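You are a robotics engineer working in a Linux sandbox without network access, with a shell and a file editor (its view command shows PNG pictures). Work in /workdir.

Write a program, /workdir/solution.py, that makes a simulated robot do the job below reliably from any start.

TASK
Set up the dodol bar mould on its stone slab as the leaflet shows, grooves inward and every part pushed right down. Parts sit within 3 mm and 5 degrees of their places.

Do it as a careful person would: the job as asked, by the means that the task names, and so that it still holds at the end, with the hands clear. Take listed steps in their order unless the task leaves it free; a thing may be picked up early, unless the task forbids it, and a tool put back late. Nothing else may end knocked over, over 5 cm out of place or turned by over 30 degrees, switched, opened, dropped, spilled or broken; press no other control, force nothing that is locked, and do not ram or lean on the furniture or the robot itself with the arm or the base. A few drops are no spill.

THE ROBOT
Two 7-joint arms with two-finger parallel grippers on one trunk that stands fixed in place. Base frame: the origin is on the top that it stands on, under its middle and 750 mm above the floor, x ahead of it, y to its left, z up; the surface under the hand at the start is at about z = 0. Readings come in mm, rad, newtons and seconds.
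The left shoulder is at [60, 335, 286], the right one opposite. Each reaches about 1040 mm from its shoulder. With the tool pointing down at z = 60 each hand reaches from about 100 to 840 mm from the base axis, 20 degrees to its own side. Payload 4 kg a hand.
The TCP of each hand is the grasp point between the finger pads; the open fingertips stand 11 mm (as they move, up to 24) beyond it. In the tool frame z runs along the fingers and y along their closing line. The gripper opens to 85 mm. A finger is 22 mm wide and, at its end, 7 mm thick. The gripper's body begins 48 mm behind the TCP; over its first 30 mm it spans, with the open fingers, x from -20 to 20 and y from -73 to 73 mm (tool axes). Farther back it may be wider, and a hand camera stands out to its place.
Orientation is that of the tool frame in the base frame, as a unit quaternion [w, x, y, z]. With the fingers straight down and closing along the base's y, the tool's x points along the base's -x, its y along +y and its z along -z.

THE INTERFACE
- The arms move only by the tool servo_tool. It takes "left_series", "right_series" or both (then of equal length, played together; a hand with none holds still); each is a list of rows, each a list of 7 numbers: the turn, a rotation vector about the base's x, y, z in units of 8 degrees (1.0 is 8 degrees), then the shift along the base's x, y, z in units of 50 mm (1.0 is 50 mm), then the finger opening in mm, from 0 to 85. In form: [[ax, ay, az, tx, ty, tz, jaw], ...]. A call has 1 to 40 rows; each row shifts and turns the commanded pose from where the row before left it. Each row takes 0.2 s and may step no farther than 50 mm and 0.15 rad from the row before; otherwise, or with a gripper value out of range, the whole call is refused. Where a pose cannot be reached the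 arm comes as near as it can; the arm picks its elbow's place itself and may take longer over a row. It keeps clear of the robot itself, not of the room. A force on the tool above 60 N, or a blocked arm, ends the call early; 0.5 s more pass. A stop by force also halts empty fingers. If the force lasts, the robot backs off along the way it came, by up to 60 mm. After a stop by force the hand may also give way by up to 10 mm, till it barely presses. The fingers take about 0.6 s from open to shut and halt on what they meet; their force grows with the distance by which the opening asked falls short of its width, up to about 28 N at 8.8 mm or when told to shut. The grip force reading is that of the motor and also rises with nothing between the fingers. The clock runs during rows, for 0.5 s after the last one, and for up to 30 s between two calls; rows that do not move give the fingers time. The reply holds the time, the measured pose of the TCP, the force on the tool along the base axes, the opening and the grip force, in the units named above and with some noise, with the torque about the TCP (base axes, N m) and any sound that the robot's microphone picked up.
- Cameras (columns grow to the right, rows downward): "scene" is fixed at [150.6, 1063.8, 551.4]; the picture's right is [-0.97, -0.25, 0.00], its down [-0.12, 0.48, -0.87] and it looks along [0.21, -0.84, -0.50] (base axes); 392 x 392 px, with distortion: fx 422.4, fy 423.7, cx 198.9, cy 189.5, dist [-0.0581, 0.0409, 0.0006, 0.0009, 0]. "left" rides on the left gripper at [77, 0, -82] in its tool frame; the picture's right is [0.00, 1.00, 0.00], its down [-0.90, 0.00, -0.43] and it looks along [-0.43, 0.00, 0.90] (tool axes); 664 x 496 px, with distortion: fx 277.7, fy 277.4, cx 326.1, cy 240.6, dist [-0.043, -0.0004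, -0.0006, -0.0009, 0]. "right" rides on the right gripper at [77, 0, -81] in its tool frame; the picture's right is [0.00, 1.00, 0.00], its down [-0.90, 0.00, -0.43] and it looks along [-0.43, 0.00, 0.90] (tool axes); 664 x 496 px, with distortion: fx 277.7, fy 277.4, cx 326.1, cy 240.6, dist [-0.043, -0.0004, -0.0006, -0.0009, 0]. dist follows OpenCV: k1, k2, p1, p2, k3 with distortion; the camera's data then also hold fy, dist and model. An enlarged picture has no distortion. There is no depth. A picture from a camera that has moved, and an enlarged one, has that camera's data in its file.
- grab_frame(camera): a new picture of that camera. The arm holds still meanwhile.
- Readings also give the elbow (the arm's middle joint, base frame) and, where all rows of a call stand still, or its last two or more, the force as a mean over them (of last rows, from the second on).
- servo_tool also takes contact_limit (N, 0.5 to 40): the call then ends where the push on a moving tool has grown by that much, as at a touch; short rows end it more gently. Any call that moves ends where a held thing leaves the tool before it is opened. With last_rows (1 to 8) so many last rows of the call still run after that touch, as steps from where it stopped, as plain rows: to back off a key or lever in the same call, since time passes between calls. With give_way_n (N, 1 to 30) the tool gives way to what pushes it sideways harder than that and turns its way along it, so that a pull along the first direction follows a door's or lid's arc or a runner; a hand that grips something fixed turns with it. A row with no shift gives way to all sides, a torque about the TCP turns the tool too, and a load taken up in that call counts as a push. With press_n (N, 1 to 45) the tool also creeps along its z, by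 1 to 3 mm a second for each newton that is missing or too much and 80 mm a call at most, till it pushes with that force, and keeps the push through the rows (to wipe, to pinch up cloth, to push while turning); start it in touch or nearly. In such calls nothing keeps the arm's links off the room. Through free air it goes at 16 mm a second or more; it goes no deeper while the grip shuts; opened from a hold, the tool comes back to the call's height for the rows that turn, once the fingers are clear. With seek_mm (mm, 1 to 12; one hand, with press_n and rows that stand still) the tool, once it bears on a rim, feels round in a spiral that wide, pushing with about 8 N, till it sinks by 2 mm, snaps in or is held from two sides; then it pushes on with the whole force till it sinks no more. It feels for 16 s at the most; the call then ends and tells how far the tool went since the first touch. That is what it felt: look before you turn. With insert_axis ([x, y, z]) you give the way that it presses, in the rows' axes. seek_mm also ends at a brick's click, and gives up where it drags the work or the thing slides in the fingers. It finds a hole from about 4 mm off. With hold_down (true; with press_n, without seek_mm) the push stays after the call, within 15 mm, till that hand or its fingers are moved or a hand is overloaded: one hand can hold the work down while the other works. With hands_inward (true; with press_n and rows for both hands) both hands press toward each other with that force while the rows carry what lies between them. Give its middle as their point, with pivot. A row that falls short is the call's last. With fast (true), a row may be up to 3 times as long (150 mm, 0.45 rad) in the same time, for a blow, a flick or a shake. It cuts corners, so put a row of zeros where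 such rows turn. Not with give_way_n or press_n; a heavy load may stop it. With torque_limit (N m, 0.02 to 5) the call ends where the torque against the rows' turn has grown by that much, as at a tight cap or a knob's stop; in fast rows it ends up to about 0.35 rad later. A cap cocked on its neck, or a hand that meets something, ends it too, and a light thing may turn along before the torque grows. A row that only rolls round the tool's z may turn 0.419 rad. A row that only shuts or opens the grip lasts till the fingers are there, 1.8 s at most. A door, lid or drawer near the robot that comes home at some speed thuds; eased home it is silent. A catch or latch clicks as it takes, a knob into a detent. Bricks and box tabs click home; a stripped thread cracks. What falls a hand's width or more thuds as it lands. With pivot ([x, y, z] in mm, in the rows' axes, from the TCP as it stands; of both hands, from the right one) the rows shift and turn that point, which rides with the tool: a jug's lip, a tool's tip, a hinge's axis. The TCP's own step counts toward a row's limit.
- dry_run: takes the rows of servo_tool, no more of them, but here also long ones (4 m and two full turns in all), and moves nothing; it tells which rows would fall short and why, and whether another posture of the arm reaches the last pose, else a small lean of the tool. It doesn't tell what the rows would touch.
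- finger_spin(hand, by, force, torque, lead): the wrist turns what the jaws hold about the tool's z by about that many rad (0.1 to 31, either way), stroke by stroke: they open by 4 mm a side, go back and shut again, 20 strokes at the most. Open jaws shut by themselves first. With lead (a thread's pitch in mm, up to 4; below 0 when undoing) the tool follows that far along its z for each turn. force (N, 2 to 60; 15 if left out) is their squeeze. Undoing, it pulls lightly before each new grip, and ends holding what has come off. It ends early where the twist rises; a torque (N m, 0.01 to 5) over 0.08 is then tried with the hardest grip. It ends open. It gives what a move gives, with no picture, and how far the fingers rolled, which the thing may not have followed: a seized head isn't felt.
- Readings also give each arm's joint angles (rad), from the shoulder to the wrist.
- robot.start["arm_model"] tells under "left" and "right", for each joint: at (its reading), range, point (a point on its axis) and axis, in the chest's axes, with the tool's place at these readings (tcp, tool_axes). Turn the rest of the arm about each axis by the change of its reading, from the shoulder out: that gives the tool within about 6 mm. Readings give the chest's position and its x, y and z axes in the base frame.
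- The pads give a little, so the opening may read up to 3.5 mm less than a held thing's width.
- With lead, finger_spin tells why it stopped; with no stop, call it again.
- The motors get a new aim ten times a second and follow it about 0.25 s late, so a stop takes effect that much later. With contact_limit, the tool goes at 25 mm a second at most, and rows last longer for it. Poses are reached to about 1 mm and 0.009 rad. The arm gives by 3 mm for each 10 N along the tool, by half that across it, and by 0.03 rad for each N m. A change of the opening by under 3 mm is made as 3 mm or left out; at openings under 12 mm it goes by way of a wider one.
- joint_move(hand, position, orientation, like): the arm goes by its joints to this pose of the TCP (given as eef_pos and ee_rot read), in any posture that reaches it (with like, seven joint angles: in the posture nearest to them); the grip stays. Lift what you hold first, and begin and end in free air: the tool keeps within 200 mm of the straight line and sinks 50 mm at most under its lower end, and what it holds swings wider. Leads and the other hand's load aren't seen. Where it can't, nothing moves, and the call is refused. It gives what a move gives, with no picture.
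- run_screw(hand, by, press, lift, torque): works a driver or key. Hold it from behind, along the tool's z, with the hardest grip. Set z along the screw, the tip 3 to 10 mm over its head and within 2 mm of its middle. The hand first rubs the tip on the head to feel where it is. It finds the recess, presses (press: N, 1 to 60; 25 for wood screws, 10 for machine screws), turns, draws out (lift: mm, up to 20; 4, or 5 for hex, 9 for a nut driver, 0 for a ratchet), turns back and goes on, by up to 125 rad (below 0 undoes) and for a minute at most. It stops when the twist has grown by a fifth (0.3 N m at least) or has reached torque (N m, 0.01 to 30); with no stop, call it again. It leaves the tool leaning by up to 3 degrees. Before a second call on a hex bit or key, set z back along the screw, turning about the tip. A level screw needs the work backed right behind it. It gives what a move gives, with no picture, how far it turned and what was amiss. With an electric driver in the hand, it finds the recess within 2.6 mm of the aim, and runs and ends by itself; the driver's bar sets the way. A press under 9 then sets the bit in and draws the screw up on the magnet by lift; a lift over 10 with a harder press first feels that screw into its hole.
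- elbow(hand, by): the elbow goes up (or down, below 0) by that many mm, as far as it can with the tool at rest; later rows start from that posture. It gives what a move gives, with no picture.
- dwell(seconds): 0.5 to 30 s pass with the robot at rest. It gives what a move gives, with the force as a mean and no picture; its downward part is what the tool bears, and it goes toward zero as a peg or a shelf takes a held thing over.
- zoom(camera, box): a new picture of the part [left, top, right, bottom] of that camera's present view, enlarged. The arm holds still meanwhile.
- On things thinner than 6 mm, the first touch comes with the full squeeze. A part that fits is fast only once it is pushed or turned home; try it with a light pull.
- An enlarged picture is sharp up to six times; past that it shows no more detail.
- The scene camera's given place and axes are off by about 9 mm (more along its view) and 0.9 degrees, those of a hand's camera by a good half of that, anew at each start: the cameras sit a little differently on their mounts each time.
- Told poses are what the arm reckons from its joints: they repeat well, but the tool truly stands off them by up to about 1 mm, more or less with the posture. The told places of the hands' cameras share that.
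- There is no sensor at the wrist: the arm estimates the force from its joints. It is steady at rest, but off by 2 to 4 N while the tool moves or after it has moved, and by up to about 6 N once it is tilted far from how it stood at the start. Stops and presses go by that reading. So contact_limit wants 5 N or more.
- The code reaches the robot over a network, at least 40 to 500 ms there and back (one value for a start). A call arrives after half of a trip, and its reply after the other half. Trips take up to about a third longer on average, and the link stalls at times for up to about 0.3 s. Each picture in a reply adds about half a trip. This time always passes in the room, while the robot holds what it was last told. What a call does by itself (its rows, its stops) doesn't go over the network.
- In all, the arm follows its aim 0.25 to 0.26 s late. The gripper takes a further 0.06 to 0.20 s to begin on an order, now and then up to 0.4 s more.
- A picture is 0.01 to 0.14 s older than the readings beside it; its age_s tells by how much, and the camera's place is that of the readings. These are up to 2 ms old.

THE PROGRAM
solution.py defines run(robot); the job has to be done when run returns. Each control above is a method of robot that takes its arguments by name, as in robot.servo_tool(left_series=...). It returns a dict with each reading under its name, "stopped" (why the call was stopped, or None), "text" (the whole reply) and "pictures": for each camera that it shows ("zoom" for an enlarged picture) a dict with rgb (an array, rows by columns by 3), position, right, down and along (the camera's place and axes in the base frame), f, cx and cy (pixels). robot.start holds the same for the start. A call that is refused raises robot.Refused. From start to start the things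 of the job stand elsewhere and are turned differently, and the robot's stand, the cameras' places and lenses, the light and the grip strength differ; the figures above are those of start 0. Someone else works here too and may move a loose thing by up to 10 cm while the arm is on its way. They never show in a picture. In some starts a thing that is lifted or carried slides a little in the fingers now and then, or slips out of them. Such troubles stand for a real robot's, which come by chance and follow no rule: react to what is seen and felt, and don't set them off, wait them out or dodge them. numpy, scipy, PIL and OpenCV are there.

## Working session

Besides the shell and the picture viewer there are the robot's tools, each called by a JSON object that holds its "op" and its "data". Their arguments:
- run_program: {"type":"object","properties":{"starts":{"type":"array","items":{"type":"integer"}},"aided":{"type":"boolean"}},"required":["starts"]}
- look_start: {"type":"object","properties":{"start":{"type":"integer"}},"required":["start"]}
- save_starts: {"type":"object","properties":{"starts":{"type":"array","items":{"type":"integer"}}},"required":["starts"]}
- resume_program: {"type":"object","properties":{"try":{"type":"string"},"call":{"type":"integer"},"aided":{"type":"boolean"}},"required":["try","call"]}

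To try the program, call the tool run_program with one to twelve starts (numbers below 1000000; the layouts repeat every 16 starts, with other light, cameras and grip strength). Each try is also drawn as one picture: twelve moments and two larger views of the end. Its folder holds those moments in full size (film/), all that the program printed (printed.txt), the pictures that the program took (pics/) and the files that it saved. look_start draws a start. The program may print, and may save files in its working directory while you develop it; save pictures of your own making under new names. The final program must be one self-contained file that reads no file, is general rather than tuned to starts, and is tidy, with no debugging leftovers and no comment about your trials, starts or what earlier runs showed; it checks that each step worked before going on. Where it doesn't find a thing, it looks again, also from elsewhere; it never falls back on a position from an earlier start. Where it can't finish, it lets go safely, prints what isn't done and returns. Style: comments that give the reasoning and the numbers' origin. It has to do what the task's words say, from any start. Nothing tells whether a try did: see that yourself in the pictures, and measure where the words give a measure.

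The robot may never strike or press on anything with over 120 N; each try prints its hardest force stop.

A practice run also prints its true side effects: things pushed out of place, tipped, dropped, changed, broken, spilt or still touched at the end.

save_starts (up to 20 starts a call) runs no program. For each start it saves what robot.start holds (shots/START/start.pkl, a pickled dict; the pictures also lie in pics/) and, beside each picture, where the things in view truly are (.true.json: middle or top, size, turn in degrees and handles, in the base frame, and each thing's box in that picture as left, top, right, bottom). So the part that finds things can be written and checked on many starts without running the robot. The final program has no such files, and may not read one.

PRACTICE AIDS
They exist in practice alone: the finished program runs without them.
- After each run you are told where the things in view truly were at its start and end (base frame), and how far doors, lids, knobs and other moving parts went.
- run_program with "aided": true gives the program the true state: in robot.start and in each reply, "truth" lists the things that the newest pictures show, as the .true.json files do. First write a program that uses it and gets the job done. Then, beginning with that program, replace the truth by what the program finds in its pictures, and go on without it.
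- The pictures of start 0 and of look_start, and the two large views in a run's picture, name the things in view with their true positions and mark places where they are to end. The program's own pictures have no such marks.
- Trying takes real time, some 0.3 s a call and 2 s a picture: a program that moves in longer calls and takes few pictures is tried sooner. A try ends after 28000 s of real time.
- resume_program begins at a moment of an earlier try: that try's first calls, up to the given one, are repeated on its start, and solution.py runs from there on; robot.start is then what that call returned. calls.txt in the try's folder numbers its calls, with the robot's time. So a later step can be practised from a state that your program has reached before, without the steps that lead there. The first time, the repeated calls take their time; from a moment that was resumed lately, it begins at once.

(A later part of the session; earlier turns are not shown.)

```bash
cd /workdir && cat src/10_geometry.py src/20_shapes.py
```

```text
import collections
import contextlib
import functools
import itertools

import cv2
import numpy as np
from scipy.spatial.transform import Rotation

# ---------------------------------------------------------------------------
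# Geometry. Poses are 4 x 4 matrices in mm; angles that are named are degrees.
# ---------------------------------------------------------------------------
X, Y, Z = np.eye(3)
DICE = np.random.default_rng(0)


def pose(place=(0, 0, 0), axes=None):
    T = np.eye(4)
    T[:3, 3] = place
    if axes is not None:
        T[:3, :3] = axes
    return T


def shift(x=0.0, y=0.0, z=0.0):
    return pose((x, y, z))


def rodrigues(vector):
    return cv2.Rodrigues(np.asarray(vector, float))[0]


def turn(axis, degrees):
    return pose(axes=rodrigues(np.radians(degrees) * axis))


def inverse(T):
    return np.linalg.inv(T)


def carry(T, points):
    return np.asarray(points, float) @ T[:3, :3].T + T[:3, 3]


def to_vector(T):
    """Shift (mm) and rotation vector (rad) of a pose."""
    return np.r_[T[:3, 3], Rotation.from_matrix(T[:3, :3]).as_rotvec()]


def from_vector(v):
    return pose(v[:3], rodrigues(v[3:]))


def apart(A, B):
    """Distance (mm) and angle (degrees) between two poses."""
    v = to_vector(inverse(A) @ B)
    return length(v[:3]), np.degrees(length(v[3:]))


def length(v):
    return np.sqrt(np.einsum("...i,...i->...", v, v))


def unit(v):
    return v / np.maximum(length(v), 1e-9)[..., None]


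def cross(a, b):
    return a[..., [1, 2, 0]] * b[..., [2, 0, 1]] - a[..., [2, 0, 1]] * b[..., [1, 2, 0]]


def heading(v):
    return np.degrees(np.arctan2(v[1], v[0]))


def raised(T, height):
    return shift(z=height) @ T


class Boxes:
    """A set of oriented boxes; all sight and collision tests use these."""

    def __init__(self, centres=(), halves=(), axes=None):
        self.centres = np.reshape(centres, (-1, 3)).astype(float)
        self.halves = np.reshape(halves, (-1, 3)).astype(float)
        self.axes = np.tile(np.eye(3), (len(self.centres), 1, 1)) if axes is None else np.reshape(axes, (-1, 3, 3))

    @staticmethod
    def spanning(*spans):
        """Axis-aligned boxes, each given as (x0, x1, y0, y1, z0, z1)."""
        s = np.reshape(spans, (-1, 3, 2)).astype(float)
        return Boxes(s.mean(2), np.abs(s[..., 1] - s[..., 0]) / 2)

    @staticmethod
    def bar(a, b, half_x, half_y):
        """A box from point a to point b, with one side as near to x as can be."""
        a, b = np.asarray(a, float), np.asarray(b, float)
        z = unit(b - a)
        y = unit(cross(z, X if abs(z[0]) < 0.99 else Z))
        return Boxes((a + b) / 2, (half_x, half_y, length(b - a) / 2), np.c_[cross(y, z), y, z])

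    @staticmethod
    def join(sets):
        sets = [Boxes(), *sets]
        return Boxes(*(np.concatenate([getattr(s, k) for s in sets]) for k in ("centres", "halves", "axes")))

    def __add__(self, other):
        return Boxes.join([self, other])

    def moved(self, T):
        return Boxes(carry(T, self.centres), self.halves, T[:3, :3] @ self.axes)

    def grown(self, margin):
        return Boxes(self.centres, np.maximum(self.halves + margin, 0.05), self.axes)

    def corners(self):
        signs = np.array(list(itertools.product((-1, 1), repeat=3)))
        return self.centres[:, None] + (signs * self.halves[:, None]) @ self.axes.transpose(0, 2, 1)

    def hold(self, points):
        """For each point, whether it lies in a box."""
        return (np.abs((points - self.centres[:, None]) @ self.axes) < self.halves[:, None]).all(2).any(0)

    def hides(self, points, eye):
        """For each point, whether a box lies between it and the eye."""
        if len(points) == 0:
            return np.zeros(0, bool)
        sight, offsets = points.mean(0) - eye, self.centres - eye
        aside = offsets - np.clip(offsets @ sight / (sight @ sight), 0, 1)[:, None] * sight
        near = length(aside) < length(self.halves) + length(points - eye - sight).max()
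        into = self.axes[near].transpose(0, 2, 1)
        ray = into @ (points - eye).T + 1e-9
        middle, reach = into @ offsets[near][..., None] / ray, self.halves[near][..., None] / np.abs(ray)
        enter, leave = (middle - reach).max(1), (middle + reach).min(1)
        return ((enter < leave) & (enter < 1) & (enter > 0)).any(0)

    def gap(self, other, limit=60.0):
        """Clearance to another set, by separating axes; below 0 they overlap."""
        d = other.centres[None] - self.centres[:, None]
        spheres = length(self.halves)[:, None] + length(other.halves)
        i, j = np.nonzero(length(d) - spheres < limit)
        if len(i) == 0:
            return limit
        A, B = self.axes[i].transpose(0, 2, 1), other.axes[j].transpose(0, 2, 1)
        tests = np.concatenate([A, B, unit(cross(A[:, :, None], B[:, None])).reshape(-1, 9, 3)], 1)
        room = (np.abs(tests @ d[i, j][..., None]) - np.abs(tests @ self.axes[i]) @ self.halves[i][..., None]
                - np.abs(tests @ other.axes[j]) @ other.halves[j][..., None])[..., 0]
        room[length(tests) < 0.5] = -np.inf
        return min(limit, room.max(1).min())


# ---------------------------------------------------------------------------
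# The things. Sizes are measured in enlarged pictures, places in the leaflet's
# view from above. In a part's frame x is its length, y its thickness, z up.
# ---------------------------------------------------------------------------
SLAB_TOP = 27.0        # above the table
PIN_X, PIN_Y = 105.0, 56.0
RAIL_Y = 55.0          # the holes sit 1 mm off the rail's middle, away from the grooves
PIN_LENGTH = 25.0
RAIL_HEIGHT = 42.0
END_X = 82.0           # wide grooves, 13 mm for a board of 12
DIVIDER_X = 39.0       # narrow grooves, 5 mm for a divider of 4
PEG_LENGTH = 12.0
TRAY_TOP = 8.0         # the white boards that the parts come on


class Shape:
    """Solid boxes, and points along the edges that show in a picture."""

    SPACING = 1.5

    def __init__(self):
        self.solid, self.core, self.steel, self.rows, self.skins = Boxes(), Boxes(), Boxes(), [], {}

    def edge(self, a, b, normals, widths, radius=0.0, side=0):
        """A straight edge between two faces; a and b lie on the axis of its rounding."""
        a, b = np.array(a, float), np.array(b, float)
        whole = length(b - a)
        margin = min(1.5, whole / 3)  # corners pull the edge search off
        count = max(1, round((whole - 2 * margin) / self.SPACING))
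        for s in margin + (np.arange(count) + 0.5) * (whole - 2 * margin) / count:
            self.rows.append([*(a + (b - a) * s / whole), *unit(b - a), *normals[0], *normals[1], *widths, radius, side])

    def block(self, span, radius=0.0):
        """The solid of a box. Its core is a little smaller, so as not to hide its own edges."""
        self.solid += Boxes.spanning(span)
        self.core += Boxes.spanning(span).grown(-0.3 - 0.3 * radius)

    def box(self, span, radius, bottom=True):
        self.block(span, radius)
        middle, half = self.solid.centres[-1], self.solid.halves[-1]
        for k, i, j in ((0, 1, 2), (1, 0, 2), (2, 0, 1)):
            for si, sj in itertools.product((-1, 1), repeat=2):
                if j == 2 and sj < 0 and not bottom:
                    continue
                ni, nj, along = si * np.eye(3)[i], sj * np.eye(3)[j], np.eye(3)[k] * (half[k] - radius)
                at = middle + (ni + nj) * (half - radius)
                self.edge(at - along, at + along, (ni, nj), (2 * half[j], 2 * half[i]), radius)
        return self

    def rim(self, centre, radius, face, width, inward):
        """The circle where a flat face meets the wall of a hole or a peg."""
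        for angle in np.linspace(0, 2 * np.pi, round(2 * np.pi * radius / self.SPACING), endpoint=False):
            out = np.array([np.cos(angle), np.sin(angle), 0])
            self.rows.append([*(centre + radius * out), *cross(Z, out), *face, *(-out if inward else out),
                              width, width, 0, 0])

    def peg(self, x, y, foot, tip, radius):
        """An upright pin with a 2 mm chamfer at its tip."""
        way = np.sign(tip - foot)
        self.solid += Boxes.spanning((x - radius, x + radius, y - radius, y + radius, foot, tip))
        self.core += Boxes(self.solid.centres[-1], self.solid.halves[-1] * [0.55, 0.55, 0.9])
        for side in (-1, 1):
            self.edge((x, y, foot), (x, y, tip - 2 * way), (0 * Z, 0 * Z), (0, 0), radius, side)

    def skin(self, colour, span, spacing):
        """Points on the faces of a box, each with its face's normal times the area that it stands for."""
        box, points, patches = Boxes.spanning(span), [], []
        middle, half = box.centres[0], box.halves[0]
        for (k, i, j), side in itertools.product(((0, 1, 2), (1, 0, 2), (2, 0, 1)), (-1, 1)):
            area = 4 * half[i] * half[j]
            count = int(np.ceil(np.sqrt(area) / spacing * 4))
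            p = np.full((count, 3), side * half[k])
            p[:, i] = ((np.arange(count) + 0.5) / count * 2 - 1) * half[i]
            p[:, j] = (((np.arange(count) + 1) * 0.618034 % 1) * 2 - 1) * half[j]
            points += list(middle + p)
            patches += [side * area / max(count, 1) * np.eye(3)[k]] * count
        points, patches = np.array(points), np.array(patches)
        bare = ~self.core.hold(points + 2 * unit(patches))  # not where two of its boxes join
        self.skins[colour] = points[bare], patches[bare]
        return self

    def finish(self):
        rows = np.array(self.rows)
        self.points, self.tangents = rows[:, 0:3], rows[:, 3:6]
        self.normals = rows[:, 6:12].reshape(-1, 2, 3)
        self.widths, self.radii, self.sides = rows[:, 12:14], rows[:, 14], rows[:, 15]
        self.ranks = np.arange(len(rows)) * 0.618034 % 1  # any cut of these ranks thins the points evenly
        self.half = np.abs(self.solid.corners()).max((0, 1))
        return self


def rail_shape():
    """240 x 20 x 42 mm, with grooves 5 mm deep on its +y side and a 9 mm hole through each end."""
    shape, h = Shape(), RAIL_HEIGHT / 2
    grooves = [(END_X, 6.5), (DIVIDER_X, 2.5), (0, 2.5), (-DIVIDER_X, 2.5), (-END_X, 6.5)]
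    cuts = [120, *(x + s * w for x, w in grooves for s in (1, -1)), -120]
    # The solid leaves the holes free: the middle, the wall outside them, the two ends, and then the lands.
    shape.solid = Boxes.spanning((-100.5, 100.5, -10, 5, -h, h), (-120, 120, -10, -5.5, -h, h),
                                 (-120, -109.5, -10, 10, -h, h), (109.5, 120, -10, 10, -h, h))
    shape.core = Boxes.spanning((-120, 120, -10, 5, -h, h)).grown(-0.3)
    outline = [(-120, -10), (120, -10)]
    for a, b in zip(cuts[::2], cuts[1::2]):
        shape.block((b, a, 3.5, 10, -h, h))
        outline += [(a, 5), (a, 10), (b, 10), (b, 5)]
    outline = np.array([(x, y, 0.0) for x, y in outline[:2] + outline[3:-1]])
    sides = np.roll(outline, -1, 0) - outline
    lengths, normals = length(sides), cross(unit(sides), Z)
    for i, (a, side) in enumerate(zip(outline, sides)):
        for up in (Z, -Z):
            shape.edge(a + h * up, a + side + h * up, (up, normals[i]), (15, RAIL_HEIGHT))
        if cross(sides[i - 1], side)[2] > 0:  # the inner corners of a groove lie in the dark
            shape.edge(a - h * Z, a + h * Z, (normals[i - 1], normals[i]), (lengths[i - 1], lengths[i]))
    for x, up in itertools.product((-PIN_X, PIN_X), (Z, -Z)):
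        shape.rim(x * X + (RAIL_Y - PIN_Y) * Y + h * up, 4.5, up, 6, inward=True)
    return shape.skin("wood", (-120, 120, -10, 10, -h, h), 12).finish()


def board_shape(thickness, height, colour):
    span = (-49.5, 49.5, -thickness / 2, thickness / 2, -height / 2, height / 2)
    return Shape().box(span, 0.8).skin(colour, span, 10).finish()


def clip_shape():
    """A steel strip with two pegs below and a black grip on top; the origin is mid-height."""
    strip, grip = (-66, 66, -7.8, 7.8, -5, -1), (-22, 22, -6, 6, -1, 17)
    shape = Shape().box(strip, 0.5).box(grip, 2.5, bottom=False).skin("black", grip, 6).skin("steel", strip, 9)
    for x in (-PIN_Y, PIN_Y):
        shape.peg(x, 0, -5, -5 - PEG_LENGTH, 4)
    shape.steel = Boxes.spanning((-67, 67, -9, 9, -18, 0))
    return shape.finish()


def slab_shape():
    """The origin is the middle of the top face."""
    shape = Shape().box((-130, 130, -85, 85, -SLAB_TOP, 0), 2, bottom=False)
    for x, y in itertools.product((-PIN_X, PIN_X), (-PIN_Y, PIN_Y)):
        shape.peg(x, y, 0, PIN_LENGTH, 4)
    return shape.skin("stone", (-130, 130, -85, 85, 0, 0), 8).finish()


def tray_shape():
    """A parts board; the origin is the middle of its top face."""
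    shape = Shape().box((-155, 155, -135, 135, -TRAY_TOP, 0), 2, bottom=False)
    return shape.skin("white", (-155, 155, -135, 135, 0, 0), 10).finish()


def leaflet_shape():
    """The origin is the middle of its lower edge; its prop stands behind the face."""
    shape = Shape().box((-210, 210, 0, 2, 0, 300), 0).skin("other", (-210, 210, 0, 0, 0, 300), 10)
    shape.solid += Boxes.spanning((-210, 210, 0, 130, 0, 200))
    return shape.finish()


def stand_shape(spans):
    """What stands on a parts board, in the board's frame."""
    shape = Shape()
    for span in spans:
        shape.box(span, 0.5, bottom=False)
    return shape.finish()


SHAPES = {
    "rail": rail_shape(),
    "end board": board_shape(12, 42, "wood"),
    "divider": board_shape(4, 52, "teal"),
    "clip": clip_shape(),
    "slab": slab_shape(),
    "tray": tray_shape(),
    "rests": stand_shape((x - 14, x + 14, -35, 35, 0, 14) for x in (55, 120)),
    "fins": stand_shape((x + s * gap, x + s * (gap + 4), -35, 35, 0, 11) for s in (-1, 1)
                        for x, gap in ((-110, 2.8), (-55, 2.8), (0, 2.8), (60.5, 6.8), (121, 6.8))),
    "leaflet": leaflet_shape(),
}
PARTS = {"rail": 2, "divider": 3, "end board": 2, "clip": 2}  # how many there are, the easiest to see first
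# The places of the parts in the slab's frame, in the leaflet's order of work.
SLOTS = {
    "rail": [turn(Z, a) @ shift(0, -RAIL_Y, RAIL_HEIGHT / 2) for a in (0, 180)],
    "end board": [shift(x, 0, 21) @ turn(Z, 90) for x in (-END_X, END_X)],
    "divider": [shift(x, 0, 26) @ turn(Z, 90) for x in (-DIVIDER_X, 0, DIVIDER_X)],
    "clip": [shift(x, 0, RAIL_HEIGHT + 5) @ turn(Z, 90) for x in (-PIN_X, PIN_X)],
}
# How far above its place a part meets the pins, grooves or holes that take it.
ENTRY = {"rail": PIN_LENGTH, "end board": RAIL_HEIGHT, "divider": RAIL_HEIGHT, "clip": PEG_LENGTH}
# How far off (mm) it may be there. All have 0.5 mm of play; pins have a 2 mm chamfer, boards 0.8 mm roundings.
LEEWAY = {"rail": 1.2, "end board": 0.8, "divider": 0.8, "clip": 1.2}
# The half turns that leave a part as it was.
SYMMETRIES = {kind: [np.eye(4)] + [turn(axis, 180) for axis in axes] for kind, axes in
              {"rail": [Y], "end board": [X, Y, Z], "divider": [X, Y, Z], "clip": [Z]}.items()}
TABLE = Boxes.spanning((-300, 1000, -1200, 1200, -300, 0))
DARK = {"leaflet": SHAPES["leaflet"].solid.grown(3), "fins": SHAPES["fins"].solid.grown(2),
        "slab": Boxes.spanning(*((s * 129, s * 132, -87, 87, -SLAB_TOP, 1) for s in (-1, 1)),
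                               *((-132, 132, s * 84, s * 87, -SLAB_TOP, 1) for s in (-1, 1)))}
# Things that can only slide and turn on the table: their pose at x = y = 0 with no turn.
STANDING = {"slab": shift(z=SLAB_TOP), "tray": shift(z=TRAY_TOP), "leaflet": shift(z=5.5) @ turn(X, -30)}


def fingertip(opening):
    """How far the tips stand beyond the TCP. They swing on links of 57 mm: 11 mm open, 24 mm nearly shut."""
    return 24 - 57.15 * (1 - np.sqrt(1 - (opening / 114.3 - 0.094) ** 2))


def finger_boxes(opening):
    """Fingers and their linkage in the tool frame."""
    tip, h = fingertip(opening), opening / 2
    swing = np.radians(40.6) - np.arcsin(opening / 114.3 - 0.094) - 0.12
    crank = np.array([30.6 + 31.7 * np.cos(swing), -83.5 + 31.7 * np.sin(swing)])
    knuckle, elbow = (h + 7.5, tip - 44.5), (h + 25.5, tip - 51)
    bars = [((h + 3.75, tip), (h + 3.75, tip - 38), 11, 3.75), ((h + 6, tip - 12), (h + 11, tip - 48), 11, 5),
            ((h + 2, tip - 42), (h + 31, tip - 52), 14, 7), ((13, -77.5), knuckle, 19.5, 6),
            (elbow, crank, 14, 7), ((30.6, -83.5), crank + [5, 0], 12, 8)]
    return Boxes.join(Boxes.bar((0, s * a[0], a[1]), (0, s * b[0], b[1]), wide, thick)
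                      for a, b, wide, thick in bars for s in (-1, 1))


# Palm, gripper body, wrist, and the cameras that stand out from them (tool frame).
PALM = Boxes.spanning((-22, 22, -38, 38, -80, -62), (-34, 34, -42, 42, -145, -78))
WRIST = Boxes.spanning((-46, 46, -46, 46, -350, -145))
CAMERAS = Boxes.spanning((30, 100, -22, 22, -125, -68), (-68, -30, -22, 22, -115, -68), (30, 90, -48, 48, -205, -150))
# The stand between the arms: a round foot, a plate, and a pole that leans back.
STAND = (Boxes.spanning((-50, 50, -50, 50, 0, 60), (-90, 88, -35, 35, 60, 100))
         + Boxes.bar((20, 0, 90), (-100, 0, 700), 28, 28))


@functools.lru_cache(64)
def hand_boxes(opening, margin=5):
    """The whole hand, with a margin round all but the fingers."""
    return finger_boxes(opening) + (PALM + WRIST + CAMERAS).grown(margin)
```

```bash
cd /workdir && cat src/60_arm.py src/01_dev.py build.sh tmp/hook.py; cat tmp/hard.sh; cat tmp/t32.py; cat tmp/all8.sh; cat tmp/t8.py
```

```text
# ---------------------------------------------------------------------------
# One arm: its readings, its postures and its plain moves.
# ---------------------------------------------------------------------------
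class Failed(Exception):
    """A step didn't work; the job goes on another way, or ends."""


DOWN = turn(Y, 180)  # fingers straight down, the camera on the side toward the robot
WIDE_OPEN = 85.0


def camera_pose(picture):
    axes = np.c_[picture["right"], picture["down"], picture["along"]]
    return pose(picture["position"], Rotation.from_matrix(axes).as_matrix())


class Arm:
    def __init__(self, robot, name, listeners):
        self.robot, self.name, self.listeners = robot, name, listeners
        self.side = 1 if name == "left" else -1
        start = robot.start
        self.chain = Chain(start["arm_model"][name], pose(start["chest position"], np.array(start["chest axes"]).T))
        # The base is a round column of 46 mm radius; four crossed boxes come near enough to that.
        self.column = Boxes.join(Boxes.spanning((-47, 47, -20, 20, 0, self.chain.shoulder[2] + 50))
                                 .moved(shift(*self.chain.shoulder[:2]) @ turn(Z, a)) for a in (0, 45, 90, 135))
        # Withdrawn, the upper arm stands upright on that column.
        self.mast = self.column + Boxes(self.chain.shoulder + 220 * Z, (68, 68, 220))
        # told is where the arm says that the tool is; hand is that, as corrected by the last fit.
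        self.told, self.hand, self.bias = np.eye(4), Node(np.eye(4)), np.zeros(3)
        self.held, self.width = None, 0
        self.read(start)
        self.aim, self.jaw = self.told, WIDE_OPEN
        self.picture = start["pictures"][name]
        self.told_mount = inverse(self.told) @ camera_pose(self.picture)
        self.told_mount[1, 3] = 0  # the camera is told to sit midway between the fingers
        self.mount, self.table = Node(self.told_mount), None

    def read(self, reply):
        w, *xyz = reply[f"{self.name}_ee_rot"]
        self.reading = np.array(reply[f"{self.name}_eef_pos"])
        self.stands_at(pose(self.reading + self.bias, Rotation.from_quat([*xyz, w]).as_matrix()))
        self.q = np.array(reply[f"{self.name}_joint angles"])
        self.opening = reply[f"{self.name}_gripper_width"]
        self.t, self.cpu = reply["t"], time.process_time()  # dev
        self.force = np.array(reply[f"{self.name}_contact_force"])

    def read_picture(self, picture):
        """The camera's told place is finer than the readings, which are off by a steady bias of up to 1 mm."""
        told = camera_pose(picture) @ inverse(self.told_mount)
        change = told[:3, 3] - self.reading - self.bias
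        self.bias, self.aim = self.bias + change, shift(*change) @ self.aim
        self.stands_at(told)

    def stands_at(self, told):
        """Each new place gets a node of its own, since earlier pictures hang on the earlier nodes."""
        distance, angle = apart(self.told, told)
        if distance > 0.25 or angle > 0.15:  # more than the readings' noise
            near = distance < 100 and angle < 10  # the arm's error changes only slowly with its posture
            self.hand = Node(self.hand.local @ inverse(self.told) @ told if near else told)
            self.told = told
            if self.held:
                self.held.parent = self.hand

    def tool(self):
        return self.hand.local

    def call(self, control, **arguments):
        """Send one call; returns why it was stopped, if it was."""
        try:
            reply = getattr(self.robot, control)(**arguments)
        except self.robot.Refused as refusal:
            raise Failed(f"{control} was refused: {refusal}") from None
        for arm in self.listeners:
            arm.read(reply)
        self.text = reply["text"]  # dev
        if reply["stopped"]: note("   stopped:", self.name, control, reply["stopped"])  # dev
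        return reply["stopped"]

    def postures(self, T):
        """The postures that reach T clear of the joints' stops, those with the elbow highest first."""
        for swivel in (0, 0.3, -0.3, 0.6, -0.6, 0.9, -0.9):
            for q in self.chain.postures(T, swivel):
                if self.chain.slack(q).min() > 0.04 and abs(q[4]) < 2:  # beyond 2 rad the wrist is turned over
                    yield q

    def links(self, q):
        shoulder, elbow, wrist = self.chain.forward(q)[1]
        return Boxes.bar(shoulder, elbow, 48, 55) + Boxes.bar(elbow, wrist, 46, 46)

    def load(self):
        """The hand and what it holds, in the tool frame."""
        boxes = hand_boxes(round(self.opening))
        return boxes + self.held.shape.solid.moved(self.held.local) if self.held else boxes

    def body(self, q=None):
        """The arm with its load, as it stands or in the posture q."""
        if q is None:
            return self.links(self.q) + self.load().moved(self.tool())
        return self.links(q) + self.load().moved(self.chain.forward(q)[0])

    def bows(self, q):
        """Whether the way by the joints to the posture q bows out from the tool's straight way there."""
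        A, M, B = (self.chain.forward(p)[0] for p in np.linspace(self.q, q, 3))
        distance, angle = apart(M, A @ from_vector(to_vector(inverse(A) @ B) / 2))
        return distance > 20 or angle > 2.5

    def swing(self, T, q, halvings=4):
        """Go by the joints to T, in the posture q.

        With a load the robot chooses ways of its own, so it gets legs too straight to leave it a choice.
        A leg that it refuses is halved as well.
        """
        if not (halvings and self.held and self.bows(q)):
            *xyz, w = Rotation.from_matrix(T[:3, :3]).as_quat().tolist()
            expected = self.t + time.process_time() - self.cpu + 1.05 + 2.88 * np.abs(q - self.q).max(); q0 = self.q  # dev
            try:
                stopped = self.call("joint_move", hand=self.name, position=(T[:3, 3] - self.bias).tolist(),
                                    orientation=[w, *xyz], like=q.tolist())
            except Failed:
                note("   refused", self.name, self.q, q, show(self.tool()), show(T))  # dev
                if not halvings:
                    raise
            else:
                self.aim = self.told if stopped else T
                if np.abs(q - self.q).max() > 0.25: note("   posture differs", self.name, q - self.q)  # dev
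                if self.t - expected > 1.5: note("   slow", self.name, bool(self.held), self.t - expected, q0, q)  # dev
                if stopped:
                    raise Failed(f"the {self.name} arm was stopped on its way: {stopped}")
                return
        midway = (self.q + q) / 2
        self.swing(self.chain.forward(midway)[0], midway, halvings - 1)
        self.swing(T, q, halvings - 1)

    def slide(self, *goals, pace=40.0, **options):
        """Go in straight lines through the goals, pace mm a row. Returns why it was stopped, if it was."""
        rows, correction = [], self.told @ inverse(self.tool())
        for goal in goals:
            goal = correction @ goal
            step = goal[:3, 3] - self.aim[:3, 3]
            spin = Rotation.from_matrix(goal[:3, :3] @ self.aim[:3, :3].T).as_rotvec()
            count = int(np.ceil(max(length(step) / pace, length(spin) / 0.1, 0.1)))
            rows += [[*(spin / np.radians(8) / count).tolist(), *(step / 50 / count).tolist(), self.jaw]] * count
            self.aim = goal
        return self.servo(rows, **options)

    def servo(self, rows, **options):
        stopped = self.call("servo_tool", **{f"{self.name}_series": rows}, **options)
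        if stopped or "press_n" in options:
            self.aim = self.told
        return stopped

    def stay(self, rows=1, **options):
        return self.servo([[0, 0, 0, 0, 0, 0, self.jaw]] * rows, **options)

    def grip(self, jaw):
        self.jaw = min(float(jaw), WIDE_OPEN)
        return self.stay()

    def open_wide(self):
        """Wide open, the fingers hide the least of the picture."""
        if self.jaw != WIDE_OPEN:
            self.grip(WIDE_OPEN)

    def grips(self):
        """Whether the shut fingers rest on something as wide as what they should hold."""
        return abs(self.opening - self.width) < min(4, 0.7 * self.width)


import os, pickle, time, traceback  # dev
SHOTS = []  # dev
DEBUG = globals().get("DEBUG")  # dev
T0 = time.time()  # dev
LOG = None if 'mont' in globals() else open('log.txt', 'w')  # dev
def note(*a):  # dev
    np.set_printoptions(precision=2, suppress=True, linewidth=200)  # dev
    print(f"[{time.time() - T0:5.0f} p{len(SHOTS)}]", *(round(float(x), 2) if isinstance(x, (float, np.floating)) else x for x in a), flush=True, file=LOG)  # dev
def show(T):  # dev
    return f"[{T[0,3]:.1f} {T[1,3]:.1f} {T[2,3]:.1f}] y{heading(T[:3,0]):.1f} p{np.degrees(np.arcsin(np.clip(T[2,0],-1,1))):.1f} r{np.degrees(np.arctan2(T[2,1],T[2,2])):.1f}"  # dev
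def six(T):  # dev
    return to_vector(T) * [1, 1, 1, 57.3, 57.3, 57.3]  # dev
def draw(view, things, around, name):  # dev
    im = np.clip(view.smooth, 0, 255).astype(np.uint8)[:, :, ::-1].copy()  # dev
    for m in match_all([view], things, around, 1):  # dev
        for p, o, t, sc in zip(m.pixels, m.offset, m.trust, m.scale):  # dev
            cv2.circle(im, tuple(np.round(p * 8).astype(int).tolist()), 7, (0, 255, 0) if t > .3 and abs(o) < .6 + .2 * sc else (0, 0, 255), -1, cv2.LINE_AA, 3)  # dev
    cv2.imwrite(f"v{view.number:03d}_{name}.jpg", im)  # dev
def dump(name, views, things):  # dev
    b = lambda B: (B.centres, B.halves, B.axes)  # dev
    pickle.dump(dict(views=[dict(jpg=cv2.imencode(".png", np.clip(v.smooth + .5, 0, 255).astype(np.uint8))[1], lens=v.lens, station=v.station.world(), mount=v.mount.local, blockers=b(v.blockers), table=v.table, arm=v.arm.name, number=v.number) for v in views], things=[(t.kind, t.world()) for t in things]), open(f"d{len(SHOTS):03d}_{name}.pkl", "wb"))  # dev
#!/bin/bash
# ./build.sh [final]
cd /workdir
if [ "$1" = final ]; then
  cat $(ls src/*.py | grep -v 01_dev) | grep -v '# dev$' | sed 's/#FINAL //' > solution.py
else
  cat src/*.py > solution.py
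fi
python -m py_compile solution.py && wc -l solution.py
# practice only: exercise the recoveries
rng=np.random.default_rng(int(abs(job.arms[0].q).sum()*1e4+abs(job.arms[1].q).sum()*1e5+time.time())%2**31)
mode=int(rng.integers(4)); note('drop mode',mode)
if mode<3:
    plain=Arm.swing; budget={'rail':1,'end board':2,'divider':3,'clip':2}
    def swing(self,T,q,halvings=4):
        if self.held and halvings==4 and budget[self.held.kind] and rng.random()<.4:
            budget[self.held.kind]-=1
            m=self.q+(q-self.q)*rng.uniform(.05,1)**.4
            plain(self,self.chain.forward(m)[0],m,3)
            note('drop',self.held.kind,show(self.held.world()))
            self.grip(self.width+14); self.grip(0)
            raise Failed('test drop')
        return plain(self,T,q,halvings)
    Arm.swing=swing
    lu=Job.line_up
    def line_up(self,arm,slot):
        if budget[arm.held.kind] and rng.random()<.3:
            budget[arm.held.kind]-=1
            arm.slide(self.above(arm,slot,ENTRY[arm.held.kind]+rng.uniform(5,35)))
            note('drop low',arm.held.kind,show(arm.held.world()))
            arm.grip(arm.width+14); arm.grip(0); self.check_hold(arm)
        return lu(self,arm,slot)
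    Job.line_up=line_up
else:
    ins,setin,pick=Job.insert,Job.set_in,Job.pick; left={'slab':2,'part':3}
    def insert(self,arm,slot):
        if rng.random()<.6:
            a=rng.uniform(0,7); e=rng.uniform(1.2,3)*np.array([np.cos(a),np.sin(a),0]); note('drop misalign',arm.held.kind,e)
            arm.held.local=arm.held.local@shift(*e)
        return ins(self,arm,slot)
    def off():
        a=rng.uniform(0,7); return shift(*rng.choice([8,25,70])*np.array([np.cos(a),np.sin(a),0]))
    def set_in(self,arm):
        if left['slab'] and rng.random()<.3:
            left['slab']-=1; M=off(); note('drop slab belief',M[:3,3]); self.slab.local=M@self.slab.local
        return setin(self,arm)
    def pick_(self,plan):
        if left['part'] and rng.random()<.3:
            left['part']-=1; M=off(); note('drop part belief',M[:3,3]); plan.part.local=M@plan.part.local
        return pick(self,plan)
    Job.insert,Job.set_in,Job.pick=insert,set_in,pick_
export OMP_NUM_THREADS=1 OPENBLAS_NUM_THREADS=1; cd /workdir
python tmp/t32.py runs/016_start22/d183_stock.pkl runs/020_start48/d336_stock.pkl runs/020_start50/d{207,341,368}_stock.pkl runs/020_start54/d096_stock.pkl > tmp/o1 2>&1 &
python tmp/t32.py runs/020_start50/d411_stock.pkl runs/020_start51/d{295,351}_stock.pkl runs/020_start59/d146_stock.pkl runs/020_start55/d396_stock.pkl > tmp/o2 2>&1; wait; cat tmp/o1 tmp/o2
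# dumps in which a part was missing (or given ones): how often does find get one, and where
exec(open('/workdir/tmp/dev.py').read())
DICE=np.random.default_rng(int(os.environ.get('SEED',0)))
N=int(os.environ.get('N',3))
for f in sys.argv[1:]:
    V,T=undump(f); y=T[0].local[1,3]
    if '55/d396' in f: T=[t for t in T if not(t.kind=='clip' and t.local[2,3]<60)]
    spots=DICE.uniform((0,y-570,0),(700,y+650,90),(150000,3))
    for kind,c in PARTS.items():
        if sum(t.kind==kind for t in T)<c:
            out=[]; t0=time.time()
            for i in range(N):
                t=find(kind,V,T,spots); out.append(t and show(t.local)+' %.2f'%support(nearest_views(V,t.local[:3,3],8),t,T)[0])
            print(f[9:21],kind,out,'%.0fs'%((time.time()-t0)/N),flush=True)
export OMP_NUM_THREADS=1 OPENBLAS_NUM_THREADS=1
python $1 0 1 2 3 4 5 6 7 > tmp/o1 2>&1 & python $1 8 9 10 11 12 13 14 15 > tmp/o2 2>&1; wait; cat tmp/o1 tmp/o2
exec(open('/workdir/tmp/dev.py').read())
DICE=np.random.default_rng(int(os.environ.get('SEED',0)))
for s in map(int,sys.argv[1:]):
    D,M,V,T,leaf=loadgt(s); t0=time.time(); colourise(V,[t for t in T if t.kind=='slab'][0].local[1,3])
    T.append(Thing('leaflet',shift(leaf['centre'][0],leaf['centre'][1],0)@turn(Z,leaf['yaw'])@shift(0,-96,0)@STANDING['leaflet']))
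    sy=[t for t in T if t.kind=='slab'][0].local[1,3]
    spots=np.random.default_rng(0).uniform((0,sy-570,0),(680,sy+580,80),(120000,3))
    known=[]; out=[]
    for k in ['slab','leaflet','tray','tray','rail','rail','divider','divider','divider','end board','end board','clip','clip']:
        t1=time.time(); sp=spots if k not in STANDING else spots[:8000]
        if k=='leaflet': sp=sp[sp[:,0]>450]
        t=find(k,V,known,sp)
        if t is None: out.append(f'{k} NONE'); continue
        d=min((symdiff(k,t.local,g.local) for g in T if g.kind==k),key=lambda d:d[0]+d[1]); sc=support(V,t,known)[0]; known.append(t)
        if k=='tray':
            c=[Thing(kk,turn(Z,a),t) for kk in('rests','fins') for a in(0,180)]; ss=[support(V,x,known,.6)[0] for x in c]; known.append(c[np.argmax(ss)])
        if k=='leaflet': continue
        if d[0]>2.5 or d[1]>6 or sc<.8 or time.time()-t1>4: out.append(f'{k} {d[0]:.1f} {d[1]:.1f} sup {sc:.2f} {t.local[:3,3].round()} t {time.time()-t1:.1f}')
    print(s,'%.1fs'%(time.time()-t0),out,flush=True)
```

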